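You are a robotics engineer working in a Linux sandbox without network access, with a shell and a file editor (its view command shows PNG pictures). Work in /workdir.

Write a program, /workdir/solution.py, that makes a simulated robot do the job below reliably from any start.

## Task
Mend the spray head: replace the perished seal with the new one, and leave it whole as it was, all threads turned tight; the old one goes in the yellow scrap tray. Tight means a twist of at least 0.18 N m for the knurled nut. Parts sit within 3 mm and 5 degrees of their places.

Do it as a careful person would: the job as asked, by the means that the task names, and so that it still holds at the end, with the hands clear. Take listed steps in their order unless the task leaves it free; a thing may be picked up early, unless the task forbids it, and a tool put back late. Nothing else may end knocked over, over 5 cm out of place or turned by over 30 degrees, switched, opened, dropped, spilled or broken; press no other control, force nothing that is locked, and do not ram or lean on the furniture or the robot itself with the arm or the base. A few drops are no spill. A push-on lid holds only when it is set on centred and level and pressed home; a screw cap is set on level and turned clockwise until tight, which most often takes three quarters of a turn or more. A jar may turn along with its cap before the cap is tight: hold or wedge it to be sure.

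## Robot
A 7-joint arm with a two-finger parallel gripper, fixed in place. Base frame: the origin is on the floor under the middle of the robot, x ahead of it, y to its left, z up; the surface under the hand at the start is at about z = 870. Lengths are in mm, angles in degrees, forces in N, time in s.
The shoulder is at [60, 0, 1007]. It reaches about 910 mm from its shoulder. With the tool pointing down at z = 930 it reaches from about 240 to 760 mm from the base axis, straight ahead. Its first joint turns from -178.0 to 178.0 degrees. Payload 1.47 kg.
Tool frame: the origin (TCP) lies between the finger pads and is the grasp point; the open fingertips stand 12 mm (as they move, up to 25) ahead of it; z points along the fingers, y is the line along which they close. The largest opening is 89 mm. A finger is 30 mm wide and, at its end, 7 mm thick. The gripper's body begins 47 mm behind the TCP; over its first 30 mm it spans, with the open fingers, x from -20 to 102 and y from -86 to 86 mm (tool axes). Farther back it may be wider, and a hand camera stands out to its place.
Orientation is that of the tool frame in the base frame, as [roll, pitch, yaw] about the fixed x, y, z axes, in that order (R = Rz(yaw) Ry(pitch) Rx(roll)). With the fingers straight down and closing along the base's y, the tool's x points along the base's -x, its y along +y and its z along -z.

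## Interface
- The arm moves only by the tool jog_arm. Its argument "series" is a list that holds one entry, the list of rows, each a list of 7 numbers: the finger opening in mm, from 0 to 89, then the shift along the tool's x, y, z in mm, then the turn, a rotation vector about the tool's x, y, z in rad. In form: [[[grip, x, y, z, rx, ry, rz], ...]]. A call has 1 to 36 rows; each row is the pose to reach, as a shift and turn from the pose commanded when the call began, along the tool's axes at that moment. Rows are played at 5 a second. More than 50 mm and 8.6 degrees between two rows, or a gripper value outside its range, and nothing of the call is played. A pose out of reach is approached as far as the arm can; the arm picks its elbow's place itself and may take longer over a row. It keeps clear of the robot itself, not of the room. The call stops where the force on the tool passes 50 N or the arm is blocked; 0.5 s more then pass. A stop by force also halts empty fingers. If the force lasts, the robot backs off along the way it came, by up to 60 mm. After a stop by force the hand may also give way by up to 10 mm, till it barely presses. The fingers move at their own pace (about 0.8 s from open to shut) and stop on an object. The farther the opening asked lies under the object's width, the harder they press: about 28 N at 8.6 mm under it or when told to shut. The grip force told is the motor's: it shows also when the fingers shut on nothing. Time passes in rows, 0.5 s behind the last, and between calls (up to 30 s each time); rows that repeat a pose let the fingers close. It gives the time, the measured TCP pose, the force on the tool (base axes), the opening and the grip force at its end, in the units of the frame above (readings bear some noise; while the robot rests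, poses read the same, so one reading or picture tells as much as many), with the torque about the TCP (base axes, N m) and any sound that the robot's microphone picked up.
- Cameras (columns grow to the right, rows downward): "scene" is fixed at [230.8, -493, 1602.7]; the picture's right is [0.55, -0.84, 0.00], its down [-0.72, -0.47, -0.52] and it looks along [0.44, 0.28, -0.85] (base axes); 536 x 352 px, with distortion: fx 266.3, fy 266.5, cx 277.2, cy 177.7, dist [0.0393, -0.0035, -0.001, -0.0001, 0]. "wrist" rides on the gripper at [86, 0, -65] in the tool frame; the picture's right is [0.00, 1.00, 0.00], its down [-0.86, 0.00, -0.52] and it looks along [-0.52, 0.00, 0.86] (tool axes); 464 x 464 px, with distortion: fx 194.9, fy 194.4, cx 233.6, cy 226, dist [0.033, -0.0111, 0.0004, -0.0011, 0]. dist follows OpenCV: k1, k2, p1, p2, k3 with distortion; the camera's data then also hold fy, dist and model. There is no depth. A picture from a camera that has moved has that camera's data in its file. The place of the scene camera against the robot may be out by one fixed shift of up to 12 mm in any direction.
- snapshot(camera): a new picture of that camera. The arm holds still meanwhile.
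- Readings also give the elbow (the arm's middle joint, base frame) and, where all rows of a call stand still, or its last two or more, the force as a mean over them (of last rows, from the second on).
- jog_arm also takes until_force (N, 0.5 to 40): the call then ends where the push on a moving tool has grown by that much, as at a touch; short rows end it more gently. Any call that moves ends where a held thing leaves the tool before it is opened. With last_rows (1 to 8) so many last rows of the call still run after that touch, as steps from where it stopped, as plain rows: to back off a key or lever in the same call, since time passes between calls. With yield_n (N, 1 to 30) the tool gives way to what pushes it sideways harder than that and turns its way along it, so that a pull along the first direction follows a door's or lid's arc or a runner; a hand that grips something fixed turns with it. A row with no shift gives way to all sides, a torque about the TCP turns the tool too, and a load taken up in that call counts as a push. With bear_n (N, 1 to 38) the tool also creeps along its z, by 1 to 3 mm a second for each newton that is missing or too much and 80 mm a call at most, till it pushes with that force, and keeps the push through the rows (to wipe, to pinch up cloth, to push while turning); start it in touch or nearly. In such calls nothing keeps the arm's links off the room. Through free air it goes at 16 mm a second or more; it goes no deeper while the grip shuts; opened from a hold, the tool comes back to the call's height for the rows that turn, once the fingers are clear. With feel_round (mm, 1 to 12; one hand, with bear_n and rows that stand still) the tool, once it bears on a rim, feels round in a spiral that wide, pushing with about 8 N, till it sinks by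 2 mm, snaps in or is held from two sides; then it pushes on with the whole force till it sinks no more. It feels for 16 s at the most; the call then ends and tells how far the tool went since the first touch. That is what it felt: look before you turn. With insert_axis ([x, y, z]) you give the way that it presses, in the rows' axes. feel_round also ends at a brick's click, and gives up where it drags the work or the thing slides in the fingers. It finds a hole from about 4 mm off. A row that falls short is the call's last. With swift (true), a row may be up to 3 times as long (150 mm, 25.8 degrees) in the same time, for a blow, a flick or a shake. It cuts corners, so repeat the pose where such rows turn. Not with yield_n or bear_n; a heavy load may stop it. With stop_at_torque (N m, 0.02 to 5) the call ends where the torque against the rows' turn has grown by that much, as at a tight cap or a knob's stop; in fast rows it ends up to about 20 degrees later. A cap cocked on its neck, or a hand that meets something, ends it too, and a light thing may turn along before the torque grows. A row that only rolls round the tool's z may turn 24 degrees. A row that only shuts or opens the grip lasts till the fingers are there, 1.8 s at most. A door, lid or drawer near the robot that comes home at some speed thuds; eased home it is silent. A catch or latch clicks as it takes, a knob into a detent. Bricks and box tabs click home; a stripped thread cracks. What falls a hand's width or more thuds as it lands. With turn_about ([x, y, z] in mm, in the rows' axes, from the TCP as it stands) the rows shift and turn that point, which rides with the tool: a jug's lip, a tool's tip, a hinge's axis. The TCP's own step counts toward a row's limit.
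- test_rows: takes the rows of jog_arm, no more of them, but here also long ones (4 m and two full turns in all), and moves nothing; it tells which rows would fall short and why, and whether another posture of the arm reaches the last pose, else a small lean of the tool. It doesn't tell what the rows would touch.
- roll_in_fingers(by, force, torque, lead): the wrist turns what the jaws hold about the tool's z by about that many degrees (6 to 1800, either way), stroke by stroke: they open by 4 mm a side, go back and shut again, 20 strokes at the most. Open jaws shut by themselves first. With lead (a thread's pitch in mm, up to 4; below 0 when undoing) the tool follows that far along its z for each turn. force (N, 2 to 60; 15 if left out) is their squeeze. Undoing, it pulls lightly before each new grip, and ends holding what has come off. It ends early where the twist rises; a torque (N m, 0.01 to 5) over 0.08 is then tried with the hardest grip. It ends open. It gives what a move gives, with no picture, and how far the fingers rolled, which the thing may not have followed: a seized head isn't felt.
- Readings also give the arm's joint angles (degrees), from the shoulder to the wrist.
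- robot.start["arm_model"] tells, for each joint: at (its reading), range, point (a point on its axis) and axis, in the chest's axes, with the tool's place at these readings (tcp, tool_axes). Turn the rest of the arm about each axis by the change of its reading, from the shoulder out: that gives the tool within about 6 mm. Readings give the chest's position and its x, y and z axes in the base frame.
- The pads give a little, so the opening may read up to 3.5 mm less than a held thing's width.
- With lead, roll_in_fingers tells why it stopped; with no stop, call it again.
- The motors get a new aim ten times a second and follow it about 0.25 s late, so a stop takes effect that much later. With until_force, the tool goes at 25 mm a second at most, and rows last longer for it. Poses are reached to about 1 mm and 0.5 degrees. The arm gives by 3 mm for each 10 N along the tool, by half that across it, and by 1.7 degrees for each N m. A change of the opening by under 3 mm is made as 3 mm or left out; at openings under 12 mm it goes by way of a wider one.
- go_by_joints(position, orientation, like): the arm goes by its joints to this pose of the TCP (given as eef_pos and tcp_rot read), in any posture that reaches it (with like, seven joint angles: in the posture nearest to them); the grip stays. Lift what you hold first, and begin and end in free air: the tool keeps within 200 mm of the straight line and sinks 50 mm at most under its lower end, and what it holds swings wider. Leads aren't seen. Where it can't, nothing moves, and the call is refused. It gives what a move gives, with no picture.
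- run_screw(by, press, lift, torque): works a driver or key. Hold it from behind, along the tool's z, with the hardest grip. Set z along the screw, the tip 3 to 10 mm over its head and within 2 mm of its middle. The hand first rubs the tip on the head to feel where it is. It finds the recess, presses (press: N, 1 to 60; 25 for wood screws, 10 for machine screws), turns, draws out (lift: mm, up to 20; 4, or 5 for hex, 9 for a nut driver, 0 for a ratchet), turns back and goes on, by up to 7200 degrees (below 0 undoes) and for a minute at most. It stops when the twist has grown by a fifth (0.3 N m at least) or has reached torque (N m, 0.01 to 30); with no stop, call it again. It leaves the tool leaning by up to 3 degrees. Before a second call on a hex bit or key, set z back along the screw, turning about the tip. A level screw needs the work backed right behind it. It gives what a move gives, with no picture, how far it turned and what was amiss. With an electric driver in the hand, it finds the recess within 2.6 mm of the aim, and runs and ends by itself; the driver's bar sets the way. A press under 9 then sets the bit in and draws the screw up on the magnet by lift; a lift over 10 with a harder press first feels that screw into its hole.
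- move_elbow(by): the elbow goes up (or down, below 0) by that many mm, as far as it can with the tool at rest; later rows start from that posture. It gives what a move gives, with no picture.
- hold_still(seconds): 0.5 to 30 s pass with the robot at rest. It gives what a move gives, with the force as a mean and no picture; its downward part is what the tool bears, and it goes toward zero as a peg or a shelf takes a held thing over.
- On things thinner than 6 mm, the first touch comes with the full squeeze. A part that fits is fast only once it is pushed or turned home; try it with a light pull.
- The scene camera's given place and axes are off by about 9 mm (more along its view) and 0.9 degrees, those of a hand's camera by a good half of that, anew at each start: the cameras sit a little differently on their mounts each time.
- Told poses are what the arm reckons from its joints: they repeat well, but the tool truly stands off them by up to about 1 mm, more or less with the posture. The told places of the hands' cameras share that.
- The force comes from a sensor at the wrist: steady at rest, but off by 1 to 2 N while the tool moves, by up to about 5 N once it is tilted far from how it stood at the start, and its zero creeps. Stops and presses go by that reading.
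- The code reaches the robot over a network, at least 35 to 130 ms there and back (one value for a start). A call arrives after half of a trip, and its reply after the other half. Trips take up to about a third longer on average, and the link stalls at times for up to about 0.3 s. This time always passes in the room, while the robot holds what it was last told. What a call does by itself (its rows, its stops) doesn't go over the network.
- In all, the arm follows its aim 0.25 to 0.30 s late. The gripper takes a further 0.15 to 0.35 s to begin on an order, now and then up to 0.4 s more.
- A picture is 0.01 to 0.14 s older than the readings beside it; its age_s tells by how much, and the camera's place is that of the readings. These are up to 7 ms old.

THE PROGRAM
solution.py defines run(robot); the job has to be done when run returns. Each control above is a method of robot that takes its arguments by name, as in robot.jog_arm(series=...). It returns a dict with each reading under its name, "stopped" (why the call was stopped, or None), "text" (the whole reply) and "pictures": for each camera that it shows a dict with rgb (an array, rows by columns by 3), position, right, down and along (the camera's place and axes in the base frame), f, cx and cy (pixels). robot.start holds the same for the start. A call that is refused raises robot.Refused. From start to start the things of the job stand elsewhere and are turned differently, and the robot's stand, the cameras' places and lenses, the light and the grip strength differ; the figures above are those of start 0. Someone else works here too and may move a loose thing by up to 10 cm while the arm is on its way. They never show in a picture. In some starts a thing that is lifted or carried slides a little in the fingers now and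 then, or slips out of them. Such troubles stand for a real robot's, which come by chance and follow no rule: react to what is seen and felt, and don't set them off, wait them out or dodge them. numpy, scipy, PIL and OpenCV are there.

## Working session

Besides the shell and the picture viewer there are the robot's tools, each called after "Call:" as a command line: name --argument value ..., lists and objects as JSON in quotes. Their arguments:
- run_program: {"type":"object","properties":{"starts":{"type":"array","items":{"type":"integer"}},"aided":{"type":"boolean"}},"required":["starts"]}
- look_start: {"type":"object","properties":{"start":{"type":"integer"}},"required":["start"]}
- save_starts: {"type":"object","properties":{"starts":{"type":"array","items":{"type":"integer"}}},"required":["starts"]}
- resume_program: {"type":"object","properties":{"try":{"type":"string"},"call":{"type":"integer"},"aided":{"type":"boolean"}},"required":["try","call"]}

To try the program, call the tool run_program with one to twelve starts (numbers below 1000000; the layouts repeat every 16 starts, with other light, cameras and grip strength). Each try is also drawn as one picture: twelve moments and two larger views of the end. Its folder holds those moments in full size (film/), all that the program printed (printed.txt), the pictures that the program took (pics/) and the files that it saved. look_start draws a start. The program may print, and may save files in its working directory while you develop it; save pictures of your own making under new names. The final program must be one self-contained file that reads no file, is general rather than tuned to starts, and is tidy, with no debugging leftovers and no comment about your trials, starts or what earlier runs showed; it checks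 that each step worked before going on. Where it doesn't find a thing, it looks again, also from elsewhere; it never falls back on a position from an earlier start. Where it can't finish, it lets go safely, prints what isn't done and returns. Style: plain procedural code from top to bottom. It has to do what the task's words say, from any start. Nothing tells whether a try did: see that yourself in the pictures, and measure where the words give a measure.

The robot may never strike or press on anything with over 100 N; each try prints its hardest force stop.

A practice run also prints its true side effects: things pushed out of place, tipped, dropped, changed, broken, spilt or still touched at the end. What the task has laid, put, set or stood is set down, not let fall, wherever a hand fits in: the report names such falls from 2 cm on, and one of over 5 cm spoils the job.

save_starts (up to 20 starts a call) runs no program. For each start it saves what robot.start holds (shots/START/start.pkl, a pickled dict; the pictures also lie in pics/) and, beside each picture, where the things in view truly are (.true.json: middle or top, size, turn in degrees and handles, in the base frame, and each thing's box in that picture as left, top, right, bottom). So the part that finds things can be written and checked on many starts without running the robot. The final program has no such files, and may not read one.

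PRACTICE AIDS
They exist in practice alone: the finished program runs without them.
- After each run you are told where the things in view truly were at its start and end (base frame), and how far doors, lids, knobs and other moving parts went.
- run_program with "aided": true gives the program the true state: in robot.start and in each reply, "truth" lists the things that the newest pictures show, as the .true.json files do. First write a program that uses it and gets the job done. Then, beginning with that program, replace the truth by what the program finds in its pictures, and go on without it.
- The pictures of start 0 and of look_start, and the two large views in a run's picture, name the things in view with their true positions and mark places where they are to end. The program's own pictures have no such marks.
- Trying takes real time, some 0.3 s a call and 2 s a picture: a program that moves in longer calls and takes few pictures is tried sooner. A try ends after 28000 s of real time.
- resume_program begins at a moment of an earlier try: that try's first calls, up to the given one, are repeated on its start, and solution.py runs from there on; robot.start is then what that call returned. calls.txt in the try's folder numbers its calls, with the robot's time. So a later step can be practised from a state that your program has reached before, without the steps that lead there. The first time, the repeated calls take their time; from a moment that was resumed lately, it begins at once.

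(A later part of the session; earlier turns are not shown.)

Call:
run_program --starts '[300,301,302,303,304,305,306,307,308,311]' --aided true

```text
start 300: the program ran to its end; ended at 548 s after 316 calls; force stops 0; side effects: none; picture: runs/030_start300/film.png
truly, at the start (base frame, mm): spray head middle [657.0, -130.0, 926.0], turned -136.0 degrees; new seal middle [602.0, -232.0, 891.0], turned -135.0 degrees; spray plate middle [657.0, -130.0, 950.0], turned -136.0 degrees; guard ring middle [657.0, -130.0, 955.0], turned -136.0 degrees; knurled nut middle [657.0, -130.0, 968.0], turned -136.0 degrees; yellow scrap tray top [621.0, -307.0, 879.0], turned 136.0 degrees
truly, at the end (base frame, mm): spray head middle [657.0, -128.0, 926.0], turned -136.0 degrees; spray plate middle [657.0, -128.0, 950.0], turned -143.0 degrees; guard ring middle [657.0, -129.0, 955.0], turned -139.0 degrees; knurled nut middle [657.0, -128.0, 968.0], turned -81.0 degrees; perished seal middle [625.0, -310.0, 882.0], turned -133.0 degrees; yellow scrap tray top [622.0, -307.0, 879.0], turned 135.0 degrees; repair board middle [640.0, -144.0, 882.0], turned -135.0 degrees; scrap tray middle [622.0, -308.0, 884.0], turned 135.0 degrees; laundry plug fuse drawer middle [856.0, -233.0, 1030.0], slid to -0.0 (shut 0.0, open 135.0); urn lid knob drawer middle [856.0, -233.0, 1115.0], slid to 0.0 (shut 0.0, open 135.0); laundry control knob drawer middle [728.0, -361.0, 1030.0], slid to 0.0 (shut 0.0, open 135.0); urn control knob drawer middle [728.0, -361.0, 1115.0], slid to -0.0 (shut 0.0, open 135.0); peeler control knob drawer middle [856.0, -233.0, 1200.0], slid to 0.0 (shut 0.0, open 135.0); steel parts dish middle [354.0, -283.0, 891.0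], turned -135.0 degrees; peeler hose tail drawer middle [728.0, -361.0, 1200.0], slid to 0.0 (shut 0.0, open 135.0); sink sealing ring drawer middle [856.0, -233.0, 1285.0], slid to -0.0 (shut 0.0, open 135.0)
truly, parts that move: peeler table foot drawer slides from 0 (shut) to 135 (open) mm: 0 at the start, 0 to 0 on the way, 0 at the end; urn plug fuse drawer slides from 0 (shut) to 135 (open) mm: 0 at the start, 0 to 0 on the way, 0 at the end; sink table foot drawer slides from 0 (shut) to 135 (open) mm: 0 at the start, 0 to 0 on the way, 0 at the end; laundry plug fuse drawer slides from 0 (shut) to 135 (open) mm: -0 at the start, -0 to -0 on the way, -0 at the end; urn lid knob drawer slides from 0 (shut) to 135 (open) mm: 0 at the start, 0 to 0 on the way, 0 at the end; laundry control knob drawer slides from 0 (shut) to 135 (open) mm: 0 at the start, 0 to 0 on the way, 0 at the end; urn control knob drawer slides from 0 (shut) to 135 (open) mm: -0 at the start, -0 to -0 on the way, -0 at the end; peeler control knob drawer slides from 0 (shut) to 135 (open) mm: 0 at the start, 0 to 0 on the way, 0 at the end
The spray head is mended.
t 547.6 real 1263 cpu 20

start 301: the program ran to its end; ended at 592 s after 334 calls; force stops 0; side effects: none; picture: runs/030_start301/film.png
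truly, at the start (base frame, mm): spray head middle [638.0, -234.0, 926.0], turned -128.0 degrees; new seal middle [567.0, -338.0, 891.0], turned -135.0 degrees; spray plate middle [638.0, -234.0, 950.0], turned -128.0 degrees; guard ring middle [638.0, -234.0, 955.0], turned -128.0 degrees; knurled nut middle [638.0, -234.0, 968.0], turned -128.0 degrees; yellow scrap tray top [488.0, -368.0, 882.0], turned -135.0 degrees; repair board middle [605.0, -251.0, 882.0], turned -135.0 degrees; steel parts dish middle [318.0, -389.0, 891.0], turned -135.0 degrees; scrap tray middle [488.0, -368.0, 887.0], turned -135.0 degrees
truly, at the end (base frame, mm): spray head middle [638.0, -233.0, 926.0], turned -128.0 degrees; spray plate middle [638.0, -234.0, 950.0], turned -134.0 degrees; guard ring middle [639.0, -234.0, 955.0], turned -142.0 degrees; knurled nut middle [638.0, -233.0, 968.0], turned -76.0 degrees; perished seal middle [487.0, -369.0, 886.0], turned 162.0 degrees; yellow scrap tray top [488.0, -368.0, 882.0], turned -135.0 degrees; repair board middle [605.0, -251.0, 882.0], turned -135.0 degrees; scrap tray middle [488.0, -368.0, 887.0], turned -135.0 degrees; laundry plug fuse drawer middle [820.0, -339.0, 1030.0], slid to -0.0 (shut 0.0, open 135.0); urn lid knob drawer middle [820.0, -339.0, 1115.0], slid to 0.0 (shut 0.0, open 135.0); laundry control knob drawer middle [693.0, -467.0, 1030.0], slid to 0.0 (shut 0.0, open 135.0); urn control knob drawer middle [693.0, -467.0, 1115.0], slid to -0.0 (shut 0.0, open 135.0); peeler control knob drawer middle [820.0, -339.0, 1200.0], slid to 0.0 (shut 0.0, open 135.0); peeler hose tail drawer middle [693.0, -467.0, 1200.0], slid to 0.0 (shut 0.0, open 135.0); steel parts dish middle [318.0, -389.0, 891.0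], turned -135.0 degrees; sink sealing ring drawer middle [820.0, -339.0, 1285.0], slid to -0.0 (shut 0.0, open 135.0)
truly, parts that move: laundry plug fuse drawer slides from 0 (shut) to 135 (open) mm: -0 at the start, -0 to -0 on the way, -0 at the end; urn lid knob drawer slides from 0 (shut) to 135 (open) mm: 0 at the start, 0 to 0 on the way, 0 at the end; laundry control knob drawer slides from 0 (shut) to 135 (open) mm: 0 at the start, 0 to 0 on the way, 0 at the end; urn control knob drawer slides from 0 (shut) to 135 (open) mm: -0 at the start, -0 to -0 on the way, -0 at the end; peeler control knob drawer slides from 0 (shut) to 135 (open) mm: 0 at the start, 0 to 0 on the way, 0 at the end; peeler hose tail drawer slides from 0 (shut) to 135 (open) mm: 0 at the start, 0 to 0 on the way, 0 at the end; laundry sealing ring drawer slides from 0 (shut) to 135 (open) mm: 0 at the start, 0 to 0 on the way, 0 at the end; urn sealing ring drawer slides from 0 (shut) to 135 (open) mm: 0 at the start, 0 to 0 on the way, 0 at the end
The spray head is mended.
t 591.8 real 1324 cpu 16

start 302: the program ran to its end; ended at 656 s after 358 calls; force stops 0; side effects: none; picture: runs/030_start302/film.png
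truly, at the start (base frame, mm): spray head middle [644.0, -16.0, 926.0], turned -134.0 degrees; new seal middle [532.0, -161.0, 891.0], turned -135.0 degrees; spray plate middle [644.0, -16.0, 950.0], turned -134.0 degrees; guard ring middle [644.0, -16.0, 955.0], turned -134.0 degrees; knurled nut middle [644.0, -16.0, 968.0], turned -134.0 degrees; yellow scrap tray top [502.0, -66.0, 882.0], turned 128.0 degrees; plug fuse middle [533.0, -356.0, 1120.0], turned 112.0 degrees; plug fuse middle [473.0, -423.0, 1120.0], turned 110.0 degrees; peeler table foot drawer middle [530.0, -417.0, 1200.0], slid to 0.0 (shut 0.0, open 135.0); sink table foot drawer middle [530.0, -417.0, 1285.0], slid to 0.0 (shut 0.0, open 135.0); urn plug fuse drawer middle [530.0, -417.0, 1115.0], slid to 0.0 (shut 0.0, open 135.0); table foot middle [491.0, -434.0, 1029.0], turned 105.0 degrees; laundry table foot drawer middle [530.0, -417.0, 1030.0], slid to 0.0 (shut 0.0, open 135.0); peeler hose tail drawer middle [658.0, -290.0, 1200.0], slid to 0.0 (shut 0.0, open 135.0); peeler tap washer drawer middle [403.0, -545.0, 1200.0], slid to 0.0 (shut 0.0, open 135.0); sink hose tail drawer middle [658.0, -290.0, 1285.0], slid to 0.0 (shut 0.0, open 135.0)
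truly, at the end (base frame, mm): spray head middle [645.0, -17.0, 926.0], turned -134.0 degrees; spray plate middle [645.0, -17.0, 950.0], turned -132.0 degrees; guard ring middle [645.0, -17.0, 955.0], turned -142.0 degrees; knurled nut middle [645.0, -17.0, 968.0], turned -158.0 degrees; perished seal middle [503.0, -68.0, 886.0], turned -132.0 degrees; yellow scrap tray top [502.0, -67.0, 882.0], turned 128.0 degrees; scrap tray middle [502.0, -67.0, 887.0], turned 128.0 degrees; repair board middle [569.0, -74.0, 882.0], turned -135.0 degrees; laundry plug fuse drawer middle [785.0, -163.0, 1030.0], slid to -0.0 (shut 0.0, open 135.0); urn lid knob drawer middle [785.0, -163.0, 1115.0], slid to 0.0 (shut 0.0, open 135.0); peeler control knob drawer middle [785.0, -163.0, 1200.0], slid to 0.0 (shut 0.0, open 135.0); spray head leaflet middle [818.0, 282.0, 1003.0], turned -140.0 degrees; laundry sealing ring drawer middle [912.0, -35.0, 1030.0], slid to 0.0 (shut 0.0, open 135.0); urn sealing ring drawer middle [912.0, -35.0, 1115.0], slid to 0.0 (shut 0.0, open 135.0); laundry control knob drawer middle [658.0, -290.0, 1030.0], slid to 0.0 (shut 0.0, open 135.0); urn control knob drawer middle [658.0, -290.0, 1115.0], slid to -0.0 (shut 0.0, open 135.0)
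truly, parts that move: peeler table foot drawer slides from 0 (shut) to 135 (open) mm: 0 at the start, 0 to 0 on the way, 0 at the end; sink table foot drawer slides from 0 (shut) to 135 (open) mm: 0 at the start, 0 to 0 on the way, 0 at the end; urn plug fuse drawer slides from 0 (shut) to 135 (open) mm: 0 at the start, 0 to 0 on the way, 0 at the end; laundry table foot drawer slides from 0 (shut) to 135 (open) mm: 0 at the start, 0 to 0 on the way, 0 at the end; peeler hose tail drawer slides from 0 (shut) to 135 (open) mm: 0 at the start, 0 to 0 on the way, 0 at the end; peeler tap washer drawer slides from 0 (shut) to 135 (open) mm: 0 at the start, 0 to 0 on the way, 0 at the end; sink hose tail drawer slides from 0 (shut) to 135 (open) mm: 0 at the start, 0 to 0 on the way, 0 at the end; urn control knob drawer slides from 0 (shut) to 135 (open) mm: -0 at the start, -0 to -0 on the way, -0 at the end
the plate does not go on; trying again
The spray head is mended.
t 655.9 real 1575 cpu 17

start 303: the program ran to its end; ended at 535 s after 312 calls; force stops 0; side effects: none; picture: runs/030_start303/film.png
truly, at the start (base frame, mm): spray head middle [517.0, -193.0, 926.0], turned -131.0 degrees; new seal middle [461.0, -303.0, 891.0], turned -135.0 degrees; spray plate middle [517.0, -193.0, 950.0], turned -131.0 degrees; guard ring middle [517.0, -193.0, 955.0], turned -131.0 degrees; knurled nut middle [517.0, -193.0, 968.0], turned -131.0 degrees; yellow scrap tray top [382.0, -332.0, 882.0], turned -135.0 degrees; peeler hose tail drawer middle [587.0, -431.0, 1200.0], slid to 0.0 (shut 0.0, open 135.0); peeler table foot drawer middle [460.0, -559.0, 1200.0], slid to 0.0 (shut 0.0, open 135.0); scrap tray middle [382.0, -332.0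, 887.0], turned -135.0 degrees; urn control knob drawer middle [587.0, -431.0, 1115.0], slid to -0.0 (shut 0.0, open 135.0); urn plug fuse drawer middle [460.0, -559.0, 1115.0], slid to 0.0 (shut 0.0, open 135.0); sink hose tail drawer middle [587.0, -431.0, 1285.0], slid to 0.0 (shut 0.0, open 135.0); steel parts dish middle [212.0, -354.0, 891.0], turned -135.0 degrees; sink table foot drawer middle [460.0, -559.0, 1285.0], slid to 0.0 (shut 0.0, open 135.0); laundry control knob drawer middle [587.0, -431.0, 1030.0], slid to 0.0 (shut 0.0, open 135.0); table foot middle [420.0, -576.0, 1029.0], turned 105.0 degrees
truly, at the end (base frame, mm): spray head middle [517.0, -194.0, 926.0], turned -131.0 degrees; spray plate middle [518.0, -194.0, 950.0], turned -138.0 degrees; guard ring middle [517.0, -194.0, 955.0], turned -138.0 degrees; knurled nut middle [517.0, -194.0, 968.0], turned -87.0 degrees; perished seal middle [382.0, -333.0, 886.0], turned 158.0 degrees; yellow scrap tray top [382.0, -333.0, 882.0], turned -135.0 degrees; repair board middle [499.0, -216.0, 882.0], turned -135.0 degrees; scrap tray middle [382.0, -333.0, 887.0], turned -135.0 degrees; laundry plug fuse drawer middle [714.0, -304.0, 1030.0], slid to -0.0 (shut 0.0, open 135.0); urn lid knob drawer middle [714.0, -304.0, 1115.0], slid to 0.0 (shut 0.0, open 135.0); laundry control knob drawer middle [587.0, -431.0, 1030.0], slid to 0.0 (shut 0.0, open 135.0); peeler control knob drawer middle [714.0, -304.0, 1200.0], slid to 0.0 (shut 0.0, open 135.0); steel parts dish middle [212.0, -354.0, 891.0], turned -135.0 degrees; peeler hose tail drawer middle [587.0, -431.0, 1200.0], slid to 0.0 (shut 0.0, open 135.0); sink sealing ring drawer middle [714.0, -304.0, 1285.0], slid to -0.0 (shut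 0.0, open 135.0); laundry sealing ring drawer middle [841.0, -177.0, 1030.0], slid to 0.0 (shut 0.0, open 135.0)
truly, parts that move: peeler hose tail drawer slides from 0 (shut) to 135 (open) mm: 0 at the start, 0 to 0 on the way, 0 at the end; peeler table foot drawer slides from 0 (shut) to 135 (open) mm: 0 at the start, 0 to 0 on the way, 0 at the end; urn control knob drawer slides from 0 (shut) to 135 (open) mm: -0 at the start, -0 to -0 on the way, -0 at the end; urn plug fuse drawer slides from 0 (shut) to 135 (open) mm: 0 at the start, 0 to 0 on the way, 0 at the end; sink hose tail drawer slides from 0 (shut) to 135 (open) mm: 0 at the start, 0 to 0 on the way, 0 at the end; sink table foot drawer slides from 0 (shut) to 135 (open) mm: 0 at the start, 0 to 0 on the way, 0 at the end; laundry control knob drawer slides from 0 (shut) to 135 (open) mm: 0 at the start, 0 to 0 on the way, 0 at the end; peeler control knob drawer slides from 0 (shut) to 135 (open) mm: 0 at the start, 0 to 0 on the way, 0 at the end
The spray head is mended.
t 535.4 real 1224 cpu 19

start 304: the program ran to its end; ended at 1131 s after 561 calls; force stops 0; side effects: none; picture: runs/030_start304/film.png
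truly, at the start (base frame, mm): spray head middle [678.0, -150.0, 926.0], turned -137.0 degrees; new seal middle [610.0, -247.0, 891.0], turned -137.0 degrees; spray plate middle [678.0, -150.0, 950.0], turned -137.0 degrees; guard ring middle [678.0, -150.0, 955.0], turned -137.0 degrees; knurled nut middle [678.0, -150.0, 968.0], turned -137.0 degrees; yellow scrap tray top [528.0, -180.0, 882.0], turned 89.0 degrees
truly, at the end (base frame, mm): spray head middle [679.0, -150.0, 926.0], turned -138.0 degrees; spray plate middle [679.0, -150.0, 950.0], turned -150.0 degrees; guard ring middle [679.0, -150.0, 955.0], turned -145.0 degrees; knurled nut middle [679.0, -150.0, 968.0], turned -168.0 degrees; perished seal middle [528.0, -182.0, 886.0], turned -172.0 degrees; yellow scrap tray top [528.0, -180.0, 882.0], turned 89.0 degrees; repair board middle [651.0, -161.0, 882.0], turned -137.0 degrees; scrap tray middle [528.0, -180.0, 887.0], turned 89.0 degrees; laundry plug fuse drawer middle [820.0, -198.0, 1030.0], slid to -0.0 (shut 0.0, open 135.0); urn lid knob drawer middle [820.0, -198.0, 1115.0], slid to 0.0 (shut 0.0, open 135.0); laundry control knob drawer middle [693.0, -325.0, 1030.0], slid to 0.0 (shut 0.0, open 135.0); urn control knob drawer middle [693.0, -325.0, 1115.0], slid to -0.0 (shut 0.0, open 135.0); peeler control knob drawer middle [820.0, -198.0, 1200.0], slid to 0.0 (shut 0.0, open 135.0); peeler hose tail drawer middle [693.0, -325.0, 1200.0], slid to 0.0 (shut 0.0, open 135.0); laundry sealing ring drawer middle [948.0, -71.0, 1030.0], slid to 0.0 (shut 0.0, open 135.0); urn sealing ring drawer middle [948.0, -71.0, 1115.0], slid to 0.0 (shut 0.0, open 135.0)
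truly, parts that move: peeler table foot drawer slides from 0 (shut) to 135 (open) mm: 0 at the start, 0 to 0 on the way, 0 at the end; peeler hose tail drawer slides from 0 (shut) to 135 (open) mm: 0 at the start, 0 to 0 on the way, 0 at the end; urn plug fuse drawer slides from 0 (shut) to 135 (open) mm: 0 at the start, 0 to 0 on the way, 0 at the end; urn control knob drawer slides from 0 (shut) to 135 (open) mm: -0 at the start, -0 to -0 on the way, -0 at the end; sink table foot drawer slides from 0 (shut) to 135 (open) mm: 0 at the start, 0 to 0 on the way, 0 at the end; sink hose tail drawer slides from 0 (shut) to 135 (open) mm: 0 at the start, 0 to 0 on the way, 0 at the end; laundry table foot drawer slides from 0 (shut) to 135 (open) mm: 0 at the start, 0 to 0 on the way, 0 at the end; peeler tap washer drawer slides from 0 (shut) to 135 (open) mm: 0 at the start, 0 to 0 on the way, 0 at the end
the plate does not go on; trying again
The spray head is mended.
t 1130.8 real 2875 cpu 22

start 305: the program ran to its end; ended at 621 s after 356 calls; force stops 0; side effects: none; picture: runs/030_start305/film.png
truly, at the start (base frame, mm): spray head middle [614.0, -161.0, 926.0], turned -145.0 degrees; new seal middle [567.0, -267.0, 891.0], turned -135.0 degrees; spray plate middle [614.0, -161.0, 950.0], turned -145.0 degrees; guard ring middle [614.0, -161.0, 955.0], turned -145.0 degrees; knurled nut middle [614.0, -161.0, 968.0], turned -145.0 degrees; yellow scrap tray top [488.0, -297.0, 882.0], turned -135.0 degrees; steel parts dish middle [318.0, -318.0, 891.0], turned -135.0 degrees; scrap tray middle [488.0, -297.0, 887.0], turned -135.0 degrees; repair board middle [605.0, -180.0, 882.0], turned -135.0 degrees; urn control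 knob drawer middle [693.0, -396.0, 1115.0], slid to -0.0 (shut 0.0, open 135.0); peeler hose tail drawer middle [693.0, -396.0, 1200.0], slid to 0.0 (shut 0.0, open 135.0); laundry control knob drawer middle [693.0, -396.0, 1030.0], slid to 0.0 (shut 0.0, open 135.0); urn plug fuse drawer middle [566.0, -523.0, 1115.0], slid to 0.0 (shut 0.0, open 135.0); peeler table foot drawer middle [566.0, -523.0, 1200.0], slid to 0.0 (shut 0.0, open 135.0); laundry table foot drawer middle [566.0, -523.0, 1030.0], slid to 0.0 (shut 0.0, open 135.0); sink hose tail drawer middle [693.0, -396.0, 1285.0], slid to 0.0 (shut 0.0, open 135.0)
truly, at the end (base frame, mm): spray head middle [615.0, -161.0, 926.0], turned -145.0 degrees; spray plate middle [616.0, -161.0, 950.0], turned -153.0 degrees; guard ring middle [615.0, -161.0, 955.0], turned -149.0 degrees; knurled nut middle [615.0, -161.0, 968.0], turned -93.0 degrees; perished seal middle [488.0, -298.0, 886.0], turned 141.0 degrees; yellow scrap tray top [488.0, -297.0, 882.0], turned -135.0 degrees; repair board middle [605.0, -180.0, 882.0], turned -135.0 degrees; scrap tray middle [488.0, -297.0, 887.0], turned -135.0 degrees; laundry plug fuse drawer middle [820.0, -269.0, 1030.0], slid to -0.0 (shut 0.0, open 135.0); urn lid knob drawer middle [820.0, -269.0, 1115.0], slid to 0.0 (shut 0.0, open 135.0); laundry control knob drawer middle [693.0, -396.0, 1030.0], slid to 0.0 (shut 0.0, open 135.0); urn control knob drawer middle [693.0, -396.0, 1115.0], slid to -0.0 (shut 0.0, open 135.0); peeler control knob drawer middle [820.0, -269.0, 1200.0], slid to 0.0 (shut 0.0, open 135.0); steel parts dish middle [318.0, -318.0, 891.0], turned -135.0 degrees; peeler hose tail drawer middle [693.0, -396.0, 1200.0], slid to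 0.0 (shut 0.0, open 135.0); sink sealing ring drawer middle [820.0, -269.0, 1285.0], slid to -0.0 (shut 0.0, open 135.0)
truly, parts that move: urn control knob drawer slides from 0 (shut) to 135 (open) mm: -0 at the start, -0 to -0 on the way, -0 at the end; peeler hose tail drawer slides from 0 (shut) to 135 (open) mm: 0 at the start, 0 to 0 on the way, 0 at the end; laundry control knob drawer slides from 0 (shut) to 135 (open) mm: 0 at the start, 0 to 0 on the way, 0 at the end; urn plug fuse drawer slides from 0 (shut) to 135 (open) mm: 0 at the start, 0 to 0 on the way, 0 at the end; peeler table foot drawer slides from 0 (shut) to 135 (open) mm: 0 at the start, 0 to 0 on the way, 0 at the end; laundry table foot drawer slides from 0 (shut) to 135 (open) mm: 0 at the start, 0 to 0 on the way, 0 at the end; sink hose tail drawer slides from 0 (shut) to 135 (open) mm: 0 at the start, 0 to 0 on the way, 0 at the end; sink table foot drawer slides from 0 (shut) to 135 (open) mm: 0 at the start, 0 to 0 on the way, 0 at the end
The spray head is mended.
t 621.1 real 1367 cpu 17

start 306: the program ran to its end; ended at 517 s after 307 calls; force stops 0; side effects: none; picture: runs/030_start306/film.png
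truly, at the start (base frame, mm): spray head middle [563.0, 16.0, 926.0], turned -91.0 degrees; new seal middle [590.0, -88.0, 891.0], turned -90.0 degrees; spray plate middle [563.0, 16.0, 950.0], turned -91.0 degrees; guard ring middle [563.0, 16.0, 955.0], turned -91.0 degrees; knurled nut middle [563.0, 16.0, 968.0], turned -91.0 degrees; yellow scrap tray top [555.0, -165.0, 882.0], turned -90.0 degrees; repair board middle [555.0, 0.0, 882.0], turned -90.0 degrees
truly, at the end (base frame, mm): spray head middle [562.0, 16.0, 926.0], turned -91.0 degrees; spray plate middle [562.0, 16.0, 950.0], turned -98.0 degrees; guard ring middle [562.0, 16.0, 955.0], turned -97.0 degrees; knurled nut middle [562.0, 16.0, 968.0], turned -76.0 degrees; perished seal middle [554.0, -167.0, 886.0], turned -148.0 degrees; yellow scrap tray top [555.0, -165.0, 882.0], turned -90.0 degrees; repair board middle [555.0, 0.0, 882.0], turned -90.0 degrees; scrap tray middle [555.0, -165.0, 887.0], turned -90.0 degrees; laundry plug fuse drawer middle [770.0, 90.0, 1030.0], slid to -0.0 (shut 0.0, open 135.0); urn lid knob drawer middle [770.0, 90.0, 1115.0], slid to 0.0 (shut 0.0, open 135.0); laundry control knob drawer middle [770.0, -90.0, 1030.0], slid to 0.0 (shut 0.0, open 135.0); urn control knob drawer middle [770.0, -90.0, 1115.0], slid to -0.0 (shut 0.0, open 135.0); peeler control knob drawer middle [770.0, 90.0, 1200.0], slid to 0.0 (shut 0.0, open 135.0); steel parts dish middle [450.0, -300.0, 891.0], turned -90.0 degrees; peeler hose tail drawer middle [770.0, -90.0, 1200.0], slid to 0.0 (shut 0.0, open 135.0); sink sealing ring drawer middle [770.0, 90.0, 1285.0], slid to -0.0 (shut 0.0, open 135.0)
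truly, parts that move: peeler hose tail drawer slides from 0 (shut) to 135 (open) mm: 0 at the start, 0 to 0 on the way, 0 at the end; urn control knob drawer slides from 0 (shut) to 135 (open) mm: -0 at the start, -0 to -0 on the way, -0 at the end; peeler control knob drawer slides from 0 (shut) to 135 (open) mm: 0 at the start, 0 to 0 on the way, 0 at the end; urn lid knob drawer slides from 0 (shut) to 135 (open) mm: 0 at the start, 0 to 0 on the way, 0 at the end; sink sealing ring drawer slides from 0 (shut) to 135 (open) mm: -0 at the start, -0 to -0 on the way, -0 at the end; sink hose tail drawer slides from 0 (shut) to 135 (open) mm: 0 at the start, 0 to 0 on the way, 0 at the end; laundry plug fuse drawer slides from 0 (shut) to 135 (open) mm: -0 at the start, -0 to -0 on the way, -0 at the end; laundry control knob drawer slides from 0 (shut) to 135 (open) mm: 0 at the start, 0 to 0 on the way, 0 at the end
the plate slipped out of the fingers; trying again
The spray head is mended.
t 517.5 real 1256 cpu 26

start 307: the program ran to its end; ended at 579 s after 326 calls; force stops 0; side effects: none; picture: runs/030_start307/film.png
truly, at the start (base frame, mm): spray head middle [510.0, -359.0, 926.0], turned -141.0 degrees; new seal middle [426.0, -479.0, 891.0], turned -135.0 degrees; spray plate middle [510.0, -359.0, 950.0], turned -141.0 degrees; guard ring middle [510.0, -359.0, 955.0], turned -141.0 degrees; knurled nut middle [510.0, -359.0, 968.0], turned -141.0 degrees; yellow scrap tray top [346.0, -509.0, 882.0], turned -135.0 degrees; repair board middle [463.0, -392.0, 882.0], turned -135.0 degrees; spray head leaflet middle [749.0, -62.0, 1003.0], turned -126.0 degrees
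truly, at the end (base frame, mm): spray head middle [509.0, -359.0, 926.0], turned -141.0 degrees; spray plate middle [509.0, -359.0, 950.0], turned -147.0 degrees; guard ring middle [509.0, -358.0, 955.0], turned -145.0 degrees; knurled nut middle [509.0, -359.0, 968.0], turned -80.0 degrees; perished seal middle [347.0, -509.0, 886.0], turned -90.0 degrees; yellow scrap tray top [346.0, -509.0, 882.0], turned -135.0 degrees; repair board middle [463.0, -392.0, 882.0], turned -135.0 degrees; scrap tray middle [346.0, -509.0, 887.0], turned -135.0 degrees; laundry plug fuse drawer middle [679.0, -481.0, 1030.0], slid to -0.0 (shut 0.0, open 135.0); urn lid knob drawer middle [679.0, -481.0, 1115.0], slid to 0.0 (shut 0.0, open 135.0); peeler control knob drawer middle [679.0, -481.0, 1200.0], slid to 0.0 (shut 0.0, open 135.0); laundry control knob drawer middle [552.0, -608.0, 1030.0], slid to 0.0 (shut 0.0, open 135.0); urn control knob drawer middle [552.0, -608.0, 1115.0], slid to -0.0 (shut 0.0, open 135.0); peeler hose tail drawer middle [552.0, -608.0, 1200.0], slid to 0.0 (shut 0.0, open 135.0); laundry sealing ring drawer middle [806.0, -354.0, 1030.0], slid to 0.0 (shut 0.0, open 135.0); urn sealing ring drawer middle [806.0, -354.0, 1115.0], slid to 0.0 (shut 0.0, open 135.0)
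truly, parts that move: laundry plug fuse drawer slides from 0 (shut) to 135 (open) mm: -0 at the start, -0 to -0 on the way, -0 at the end; urn lid knob drawer slides from 0 (shut) to 135 (open) mm: 0 at the start, 0 to 0 on the way, 0 at the end; laundry control knob drawer slides from 0 (shut) to 135 (open) mm: 0 at the start, 0 to 0 on the way, 0 at the end; urn control knob drawer slides from 0 (shut) to 135 (open) mm: -0 at the start, -0 to -0 on the way, -0 at the end; peeler control knob drawer slides from 0 (shut) to 135 (open) mm: 0 at the start, 0 to 0 on the way, 0 at the end; peeler hose tail drawer slides from 0 (shut) to 135 (open) mm: 0 at the start, 0 to 0 on the way, 0 at the end; laundry sealing ring drawer slides from 0 (shut) to 135 (open) mm: 0 at the start, 0 to 0 on the way, 0 at the end; urn sealing ring drawer slides from 0 (shut) to 135 (open) mm: 0 at the start, 0 to 0 on the way, 0 at the end
the disc slipped out of the fingers; trying again
The spray head is mended.
t 579.1 real 1259 cpu 39

start 308: the program ran to its end; ended at 646 s after 373 calls; force stops 0; side effects: none; picture: runs/030_start308/film.png
truly, at the start (base frame, mm): spray head middle [644.0, -148.0, 926.0], turned -121.0 degrees; new seal middle [567.0, -267.0, 891.0], turned -135.0 degrees; spray plate middle [644.0, -148.0, 950.0], turned -121.0 degrees; guard ring middle [644.0, -148.0, 955.0], turned -121.0 degrees; knurled nut middle [644.0, -148.0, 968.0], turned -121.0 degrees; yellow scrap tray top [488.0, -297.0, 882.0], turned -135.0 degrees; spray head leaflet middle [795.0, 240.0, 1003.0], turned -134.0 degrees
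truly, at the end (base frame, mm): spray head middle [643.0, -147.0, 926.0], turned -122.0 degrees; spray plate middle [643.0, -147.0, 950.0], turned -126.0 degrees; guard ring middle [642.0, -146.0, 955.0], turned -101.0 degrees; knurled nut middle [643.0, -147.0, 968.0], turned -76.0 degrees; perished seal middle [486.0, -297.0, 886.0], turned 167.0 degrees; yellow scrap tray top [487.0, -297.0, 882.0], turned -135.0 degrees; repair board middle [604.0, -180.0, 882.0], turned -135.0 degrees; scrap tray middle [487.0, -297.0, 887.0], turned -135.0 degrees; laundry plug fuse drawer middle [820.0, -269.0, 1030.0], slid to -0.0 (shut 0.0, open 135.0); laundry control knob drawer middle [693.0, -396.0, 1030.0], slid to 0.0 (shut 0.0, open 135.0); laundry sealing ring drawer middle [948.0, -141.0, 1030.0], slid to 0.0 (shut 0.0, open 135.0); steel parts dish middle [318.0, -318.0, 891.0], turned -135.0 degrees; spray head leaflet middle [795.0, 240.0, 1003.0], turned -134.0 degrees
truly, parts that move: peeler table foot drawer slides from 0 (shut) to 135 (open) mm: 0 at the start, 0 to 0 on the way, 0 at the end; urn plug fuse drawer slides from 0 (shut) to 135 (open) mm: 0 at the start, 0 to 0 on the way, 0 at the end; peeler hose tail drawer slides from 0 (shut) to 135 (open) mm: 0 at the start, 0 to 0 on the way, 0 at the end; laundry plug fuse drawer slides from 0 (shut) to 135 (open) mm: -0 at the start, -0 to -0 on the way, -0 at the end; urn lid knob drawer slides from 0 (shut) to 135 (open) mm: 0 at the start, 0 to 0 on the way, 0 at the end; laundry control knob drawer slides from 0 (shut) to 135 (open) mm: 0 at the start, 0 to 0 on the way, 0 at the end; urn control knob drawer slides from 0 (shut) to 135 (open) mm: -0 at the start, -0 to -0 on the way, -0 at the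 end; peeler control knob drawer slides from 0 (shut) to 135 (open) mm: 0 at the start, 0 to 0 on the way, 0 at the end
the ring slipped out of the fingers; trying again
the ring does not come away; trying again
the disc was not caught; trying again
The spray head is mended.
t 645.6 real 1384 cpu 57

start 311: the program ran to its end; ended at 572 s after 327 calls; force stops 0; side effects: none; picture: runs/030_start311/film.png
truly, at the start (base frame, mm): spray head middle [675.0, -250.0, 926.0], turned -125.0 degrees; new seal middle [602.0, -373.0, 891.0], turned -135.0 degrees; spray plate middle [675.0, -250.0, 950.0], turned -125.0 degrees; guard ring middle [675.0, -250.0, 955.0], turned -125.0 degrees; knurled nut middle [675.0, -250.0, 968.0], turned -125.0 degrees; yellow scrap tray top [521.0, -305.0, 882.0], turned -112.0 degrees; steel parts dish middle [354.0, -424.0, 891.0], turned -135.0 degrees; scrap tray middle [521.0, -305.0, 887.0], turned -112.0 degrees
truly, at the end (base frame, mm): spray head middle [677.0, -251.0, 926.0], turned -126.0 degrees; spray plate middle [677.0, -251.0, 950.0], turned -133.0 degrees; guard ring middle [677.0, -250.0, 955.0], turned -126.0 degrees; knurled nut middle [677.0, -251.0, 968.0], turned -75.0 degrees; perished seal middle [523.0, -306.0, 886.0], turned -172.0 degrees; yellow scrap tray top [522.0, -305.0, 882.0], turned -112.0 degrees; repair board middle [641.0, -287.0, 882.0], turned -135.0 degrees; scrap tray middle [522.0, -305.0, 887.0], turned -112.0 degrees; laundry plug fuse drawer middle [856.0, -375.0, 1030.0], slid to -0.0 (shut 0.0, open 135.0); urn lid knob drawer middle [856.0, -375.0, 1115.0], slid to 0.0 (shut 0.0, open 135.0); peeler control knob drawer middle [856.0,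 -375.0, 1200.0], slid to 0.0 (shut 0.0, open 135.0); laundry control knob drawer middle [728.0, -502.0, 1030.0], slid to 0.0 (shut 0.0, open 135.0); urn control knob drawer middle [728.0, -502.0, 1115.0], slid to -0.0 (shut 0.0, open 135.0); laundry sealing ring drawer middle [983.0, -248.0, 1030.0], slid to 0.0 (shut 0.0, open 135.0); steel parts dish middle [354.0, -424.0, 891.0], turned -135.0 degrees; urn sealing ring drawer middle [983.0, -248.0, 1115.0], slid to 0.0 (shut 0.0, open 135.0)
truly, parts that move: laundry plug fuse drawer slides from 0 (shut) to 135 (open) mm: -0 at the start, -0 to -0 on the way, -0 at the end; urn lid knob drawer slides from 0 (shut) to 135 (open) mm: 0 at the start, 0 to 0 on the way, 0 at the end; laundry control knob drawer slides from 0 (shut) to 135 (open) mm: 0 at the start, 0 to 0 on the way, 0 at the end; urn control knob drawer slides from 0 (shut) to 135 (open) mm: -0 at the start, -0 to -0 on the way, -0 at the end; peeler control knob drawer slides from 0 (shut) to 135 (open) mm: 0 at the start, 0 to 0 on the way, 0 at the end; peeler hose tail drawer slides from 0 (shut) to 135 (open) mm: 0 at the start, 0 to 0 on the way, 0 at the end; laundry sealing ring drawer slides from 0 (shut) to 135 (open) mm: 0 at the start, 0 to 0 on the way, 0 at the end; urn sealing ring drawer slides from 0 (shut) to 135 (open) mm: 0 at the start, 0 to 0 on the way, 0 at the end
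the ring is not seen where it was; trying again
The spray head is mended.
t 572.3 real 1265 cpu 20
```

```bash
cd /workdir/runs/030_start308; grep -n '>>>\|=====' log.txt; n=$(grep -n 'ring slipped' log.txt | head -1 | cut -d: -f1); sed -n "$((n-14)),$((n+130))p" log.txt | /workdir/dev2/lg 150
```

```text
1:===== survey after call 0
34:===== calibrate after call 11
72:===== unscrew after call 27
123:===== nut park after call 74
143:===== ring park after call 86
154:>>> the ring slipped out of the fingers; trying again
226:>>> the ring does not come away; trying again
267:===== plate park after call 153
286:===== disc park after call 165
308:===== old seal scrap after call 178
333:===== new seal fit after call 194
363:===== disc fit after call 211
376:>>> the disc was not caught; trying again
419:===== plate fit after call 242
449:===== ring fit after call 259
480:===== nut fit after call 277
507:===== screw_down after call 292
593:>>> The spray head is mended.
596:>>> t 645.6 real 1384 cpu 57
#86 pic 12
      TRUE knurled nut (526.0, -39.0, 878.0, 2.0, 0)
part nut 0.89 0.96 [-0.51 -0.09  0.  ]
===== ring park after call 86
stance [496.0, 0.0] room 15.51
travel 1 needed 9.3 has 9.31
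  #87 180.4 6 g70  [642.8, -147.1, 1009.6] F [0.1, 0.4, 0.1] T -0.01 g 70.3 0.1  
#88 pic 13
head 0.58 0.7 [-0.61  0.12 32.  ] -0.02
  #89 183.0 9 g70 u4 [642.3, -147.3, 975.2] F [-0.2, -0.1, -0.3] T 0.01 g 70.3 0.2  
  #90 184.4 1 g56  [642.3, -147.1, 975.0] F [-0.4, 0.0, -0.1] T 0.01 g 58.0 6.4  
  #91 186.6 8 g56 u5 [642.7, -147.3, 1009.6] F [-0.6, 0.2, -0.1] T -0.01 g 58.0 5.4  
travel 2 needed 5.62 has 6.32
  #92 187.7 2 g56  [617.8, -80.8, 1009.6] F [-0.4, 0.2, -0.5] T -0.01 g 55.7 0.0 stopped in row 2: the held thing left the tool; the commanded pose is
>>> the ring slipped out of the fingers; trying again
travel 1 needed 9.3 has 26.16
  #93 189.2 4 g70  [589.4, -52.1, 1033.7] F [-0.4, 0.3, -0.4] T -0.01 g 69.7 0.1  
#94 pic 14
      TRUE guard ring (645.0, -130.0, 956.0, -157.0, 58)
likely [(0.4, array([ 629., -127.,  979.])), (0.33, array([ 677., -149.,  921.])), (0.23, array([ 657., -149.,  907.])), (0.29, array([ 673., -149.,  
travel 1 needed 9.3 has 38.93
  #95 192.8 2 g70  [647.5, -81.6, 1033.4] F [0.0, 0.2, -0.3] T -0.02 g 69.7 0.1  
#96 pic 15
travel 1 needed 9.3 has 38.81
  #97 194.1 3 g70  [582.7, -143.7, 1033.0] F [-0.7, -0.1, -0.4] T 0.0 g 69.7 0.0  
#98 pic 16
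inspect ring 0.2 [ 641.5  -126.23  966.83] 23.15
travel 1 needed 9.3 has 33.26
  #99 195.8 3 g70  [659.5, -75.1, 1033.0] F [-0.1, 0.7, -0.1] T -0.04 g 69.7 0.1  
#100 pic 17
likely [(0.56, array([ 644., -133.,  965.])), (0.38, array([ 662., -145.,  921.])), (0.3, array([ 679., -163.,  921.])), (0.34, array([ 675., -158.,  
travel 1 needed 9.3 has 33.19
  #101 199.1 1 g70  [662.2, -87.0, 1032.9] F [-0.5, 0.0, 0.0] T -0.01 g 69.7 0.0  
#102 pic 18
travel 1 needed 9.3 has 38.06
  #103 200.6 3 g70  [597.8, -151.0, 1032.9] F [-0.5, 0.2, -0.1] T -0.01 g 69.7 0.1  
#104 pic 19
inspect ring 0.27 [ 644.94 -123.38  961.53] 55.13
travel 1 needed 9.3 has 34.96
  #105 203.3 3 g70  [679.0, -99.4, 1033.1] F [-0.4, 0.4, 0.1] T 0.0 g 69.7 0.0  
#106 pic 20
travel 1 needed 9.3 has 35.11
  #107 205.4 3 g70  [616.9, -162.7, 1032.7] F [-0.4, 0.0, -0.3] T -0.01 g 69.7 0.1  
#108 pic 21
inspect ring 0.15 [ 660.5  -148.89  899.62] 22.58
inspect upturned ring 0.21 [ 664.9  -152.1   897.02] 25.87
travel 1 needed 9.3 has 34.46
  #109 208.7 3 g70  [692.7, -112.6, 1033.3] F [-0.9, 0.5, -0.5] T -0.01 g 69.7 0.0  
#110 pic 22
travel 1 needed 9.3 has 34.49
  #111 210.0 3 g70  [628.2, -176.2, 1033.4] F [-0.6, 0.0, -0.4] T 0.0 g 69.7 0.0  
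#112 pic 23
inspect ring 0.19 [ 672.11 -152.48  907.06] 13.53
inspect upturned ring 0.22 [ 665.88 -149.06  883.97] 37.14
travel 1 needed 9.3 has 36.97
  #113 213.3 6 g70  [587.9, -4.1, 1033.5] F [-0.2, 0.1, -0.2] T -0.02 g 69.7 0.0  
#114 pic 24
likely [(0.28, array([ 644., -129.,  965.])), (0.19, array([602., -81., 921.])), (0.15, array([624., -96., 921.])), (0.18, array([617., -96., 921.])),
travel 1 needed 9.3 has 37.16
  #115 218.9 5 g70  [567.2, -165.3, 1032.2] F [-0.3, 0.2, 0.2] T -0.02 g 69.7 0.0  
#116 pic 25
likely [(0.23, array([ 625., -140.,  979.])), (0.25, array([ 659., -141.,  907.])), (0.25, array([ 619., -110.,  921.])), (0.21, array([ 659., -139., 
travel 1 needed 9.3 has 43.21
  #117 223.7 3 g70  [496.9, -95.2, 1032.6] F [-0.5, 0.3, 0.1] T -0.02 g 69.7 0.1  
#118 pic 26
likely [(0.24, array([ 627., -133.,  965.])), (0.2, array([585., -95., 921.])), (0.19, array([ 578., -144.,  921.])), (0.17, array([ 582., -142.,  921
travel 1 needed 9.3 has 73.75
  #119 228.0 5 g70  [518.4, 67.4, 1032.4] F [0.1, 0.0, -0.5] T -0.02 g 69.7 0.0  
#120 pic 27
likely [(0.42, array([ 644., -127.,  965.])), (0.14, array([599., 167., 921.])), (0.09, array([606., 123., 921.])), (0.11, array([580., 167., 921.])),
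travel 1 needed 9.3 has 35.22
  #121 232.5 6 g70  [662.4, -81.2, 1033.4] F [0.0, 0.1, -0.2] T -0.02 g 69.7 0.1  
#122 pic 28
travel 1 needed 9.3 has 35.15
  #123 234.6 3 g70  [598.0, -145.5, 1033.9] F [-0.4, 0.3, 0.4] T -0.01 g 69.7 0.1  
#124 pic 29
inspect ring 0.73 [ 644.05 -122.1   962.72] 57.62
stance [445.0, 0.0] room 14.68
travel 1 needed 9.3 has 18.36
  #125 237.9 9 g72  [642.9, -129.7, 1009.0] F [-0.3, -0.1, -0.2] T 0.0 g 72.5 0.1  
  #126 240.3 9 g72 u4 [643.6, -130.0, 976.9] F [0.3, 0.0, -0.5] T -0.01 g 72.5 0.0  
  #127 242.0 1 g44  [644.4, -129.9, 977.6] F [2.4, 0.3, 0.6] T 0.02 g 58.8 28.5  
  #128 243.2 8 g44 u5 [643.4, -128.9, 978.9] F [1.1, 0.0, -0.3] T 0.01 g 58.8 27.7 stopped in row 3: the force on the tool changed by as much as was a
  #129 244.0 1 g44  [643.9, -130.1, 978.1] F [1.2, 0.7, 2.0] T 0.01 g 58.8 27.9  
  #130 245.2 1 g70  [642.9, -129.9, 977.0] F [-0.3, 0.3, 0.2] T 0.0 g 70.0 0.0  
  #131 246.7 3 g70  [643.5, -129.7, 1009.0] F [-0.3, 0.6, -0.3] T -0.01 g 70.0 0.0  
>>> the ring does not come away; trying again
  #132 247.5 1 g70  [643.7, -129.7, 1009.0] F [-0.6, 0.8, -0.2] T -0.02 g 70.0 0.1  
travel 1 needed 9.3 has 17.44
  #133 250.1 10 g70  [615.6, -101.0, 1033.1] F [-0.4, 0.2, 0.2] T -0.02 g 70.0 0.0  
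#134 pic 30
      TRUE spray plate (642.0, -147.0, 950.0, -121.0, 0)
      TRUE guard ring (644.0, -131.0, 956.0, -156.0, 56)
likely [(0.46, array([ 642., -132.,  965.])), (0.36, array([ 670., -141.,  921.])), (0.3, array([ 694., -157.,  921.])), (0.34, array([ 671., -143.,  
travel 1 needed 9.3 has 38.12
  #135 253.8 2 g70  [660.0, -86.6, 1032.5] F [-0.8, 0.1, -0.1] T 0.01 g 70.0 0.1  
#136 pic 31
travel 1 needed 9.3 has 37.95
  #137 255.1 3 g70  [596.5, -150.2, 1033.4] F [-0.3, -0.1, -0.8] T 0.0 g 70.0 0.0  
#138 pic 32
inspect ring 0.63 [ 643.41 -122.72  963.33] 55.72
stance [445.0, 0.0] room 14.68
travel 1 needed 9.3 has 18.07
  #139 258.3 9 g72  [643.0, -130.3, 1008.8] F [-0.3, -0.2, -0.1] T 0.0 g 73.1 0.1  
  #140 260.5 8 g72 u4 [643.1, -130.5, 976.9] F [-0.3, 0.2, -0.2] T -0.01 g 73.1 0.1  
  #141 261.8 1 g44  [643.5, -130.4, 978.5] F [1.9, -0.4, 1.1] T 0.03 g 58.8 27.6  
  #142 264.0 8 g44 u5 [642.8, -131.2, 1009.7] F [-0.4, 0.2, -0.3] T -0.01 g 58.8 27.9  
travel 2 needed 4.16 has 4.86
  #143 265.3 3 g44  [616.5, -64.8, 1008.9] F [-0.4, -0.1, -0.5] T -0.01 g 58.8 27.5  
  #144 267.6 8 g44  [586.3, 12.8, 931.1] F [-0.4, -0.1, -0.7] T -0.03 g 58.8 27.8  
  #145 269.7 8 g44 u3 [585.8, 13.1, 909.8] F [0.0, -0.1, -0.2] T 0.01 g 58.8 28.2 stopped in row 8: the force on the tool changed by as much as was as
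  #146 270.9 1 g70  [585.8, 13.1, 909.8] F [-0.3, 0.2, -0.3] T -0.01 g 70.0 0.0  
  #147 272.3 3 g70  [585.9, 13.4, 942.0] F [0.0, 0.0, -0.1] T 0.0 g 70.0 0.0  
travel 1 needed 9.3 has 11.27
  #148 274.4 7 g70  [552.9, 45.7, 1033.3] F [-0.2, -0.2, 0.2] T -0.01 g 70.0 0.1  
#149 pic 33
      TRUE spray plate (643.0, -148.0, 950.0, -115.0, 0)
      TRUE guard ring (583.0, 16.0, 879.0, -89.0, 0)
likely [(0.16, array([ 633., -139.,  965.])), (0.75, array([581.,  16., 889.])), (0.14, array([610.,  27., 921.])), (0.55, array([583.,  16., 889.])),
travel 1 needed 9.14 has 9.84
  #150 277.9 2 g70  [600.0, 62.1, 1032.6] F [0.1, -0.1, 0.0] T -0.02 g 70.0 0.0  
#151 pic 34
travel 1 needed 8.94 has 9.64
  #152 279.3 3 g70  [535.2, -1.0, 1033.0] F [-0.5, 0.3, 0.3] T -0.02 g 70.0 0.0  
#153 pic 35
inspect ring 0.94 [581.33  16.81 889.49] 1.42
inspect upturned ring 0.57 [582.74  15.03 890.28] 8.65
===== plate park after call 153
stance [496.0, 0.0] room 25.77
travel 1 needed 9.3 has 18.05
  #154 282.2 6 g60  [642.3, -147.4, 1009.8] F [-0.8, -0.1, -0.4] T -0.01 g 59.9 0.0  
#155 pic 36
head 0.7 0.78 [ 0.19  0.65 32.  ] 0.06
  #156 285.2 11 g60 u4 [643.1, -146.3, 970.6] F [0.0, -0.2, 0.5] T -0.01 g 59.9 0.1  
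  #157 286.6 1 g40  [642.7, -146.4, 970.3] F [0.3, 0.1, 0.4] T -0.01 g 48.7 22.8  
  #158 289.0 9 g40 u5 [642.4, -146.3, 1010.0] F [-0.1, 0.2, -0.5] T -0.02 g 48.7 23.1  
travel 2 needed 4.87 has 5.57
  #159 290.3 3 g40  [574.6, -126.3, 1009.6] F [-0.2, -0.1, -0.7] T 0.0 g 48.7 22.5  
  #160 291.7 4 g40  [468.5, -95.8, 933.0] F [-0.2, 0.2, -0.4] T 0.0 g 48.7 22.3  
  #161 294.0 8 g40 u3 [468.8, -96.2, 903.1] F [-0.1, 0.2, -0.6] T 0.0 g 48.7 22.7  
  #162 295.8 7 g40 u3 [469.1, -96.4, 899.7] F [-0.4, 0.4, 0.4] T 0.0 g 48.7 22.9 stopped in row 6: the force on the tool changed by as much as was ask
  #163 297.0 1 g57  [469.1, -96.3, 899.7] F [-0.5, 0.4, -0.1] T 0.0 g 57.1 0.0  
  #164 298.3 3 g57  [468.3, -96.1, 931.4] F [-0.1, 0.0, -0.3] T -0.01 g 57.1 0.1  
#165 pic 37
      TRUE spray plate (470.0, -97.0, 880.0, -114.0, 0)
```

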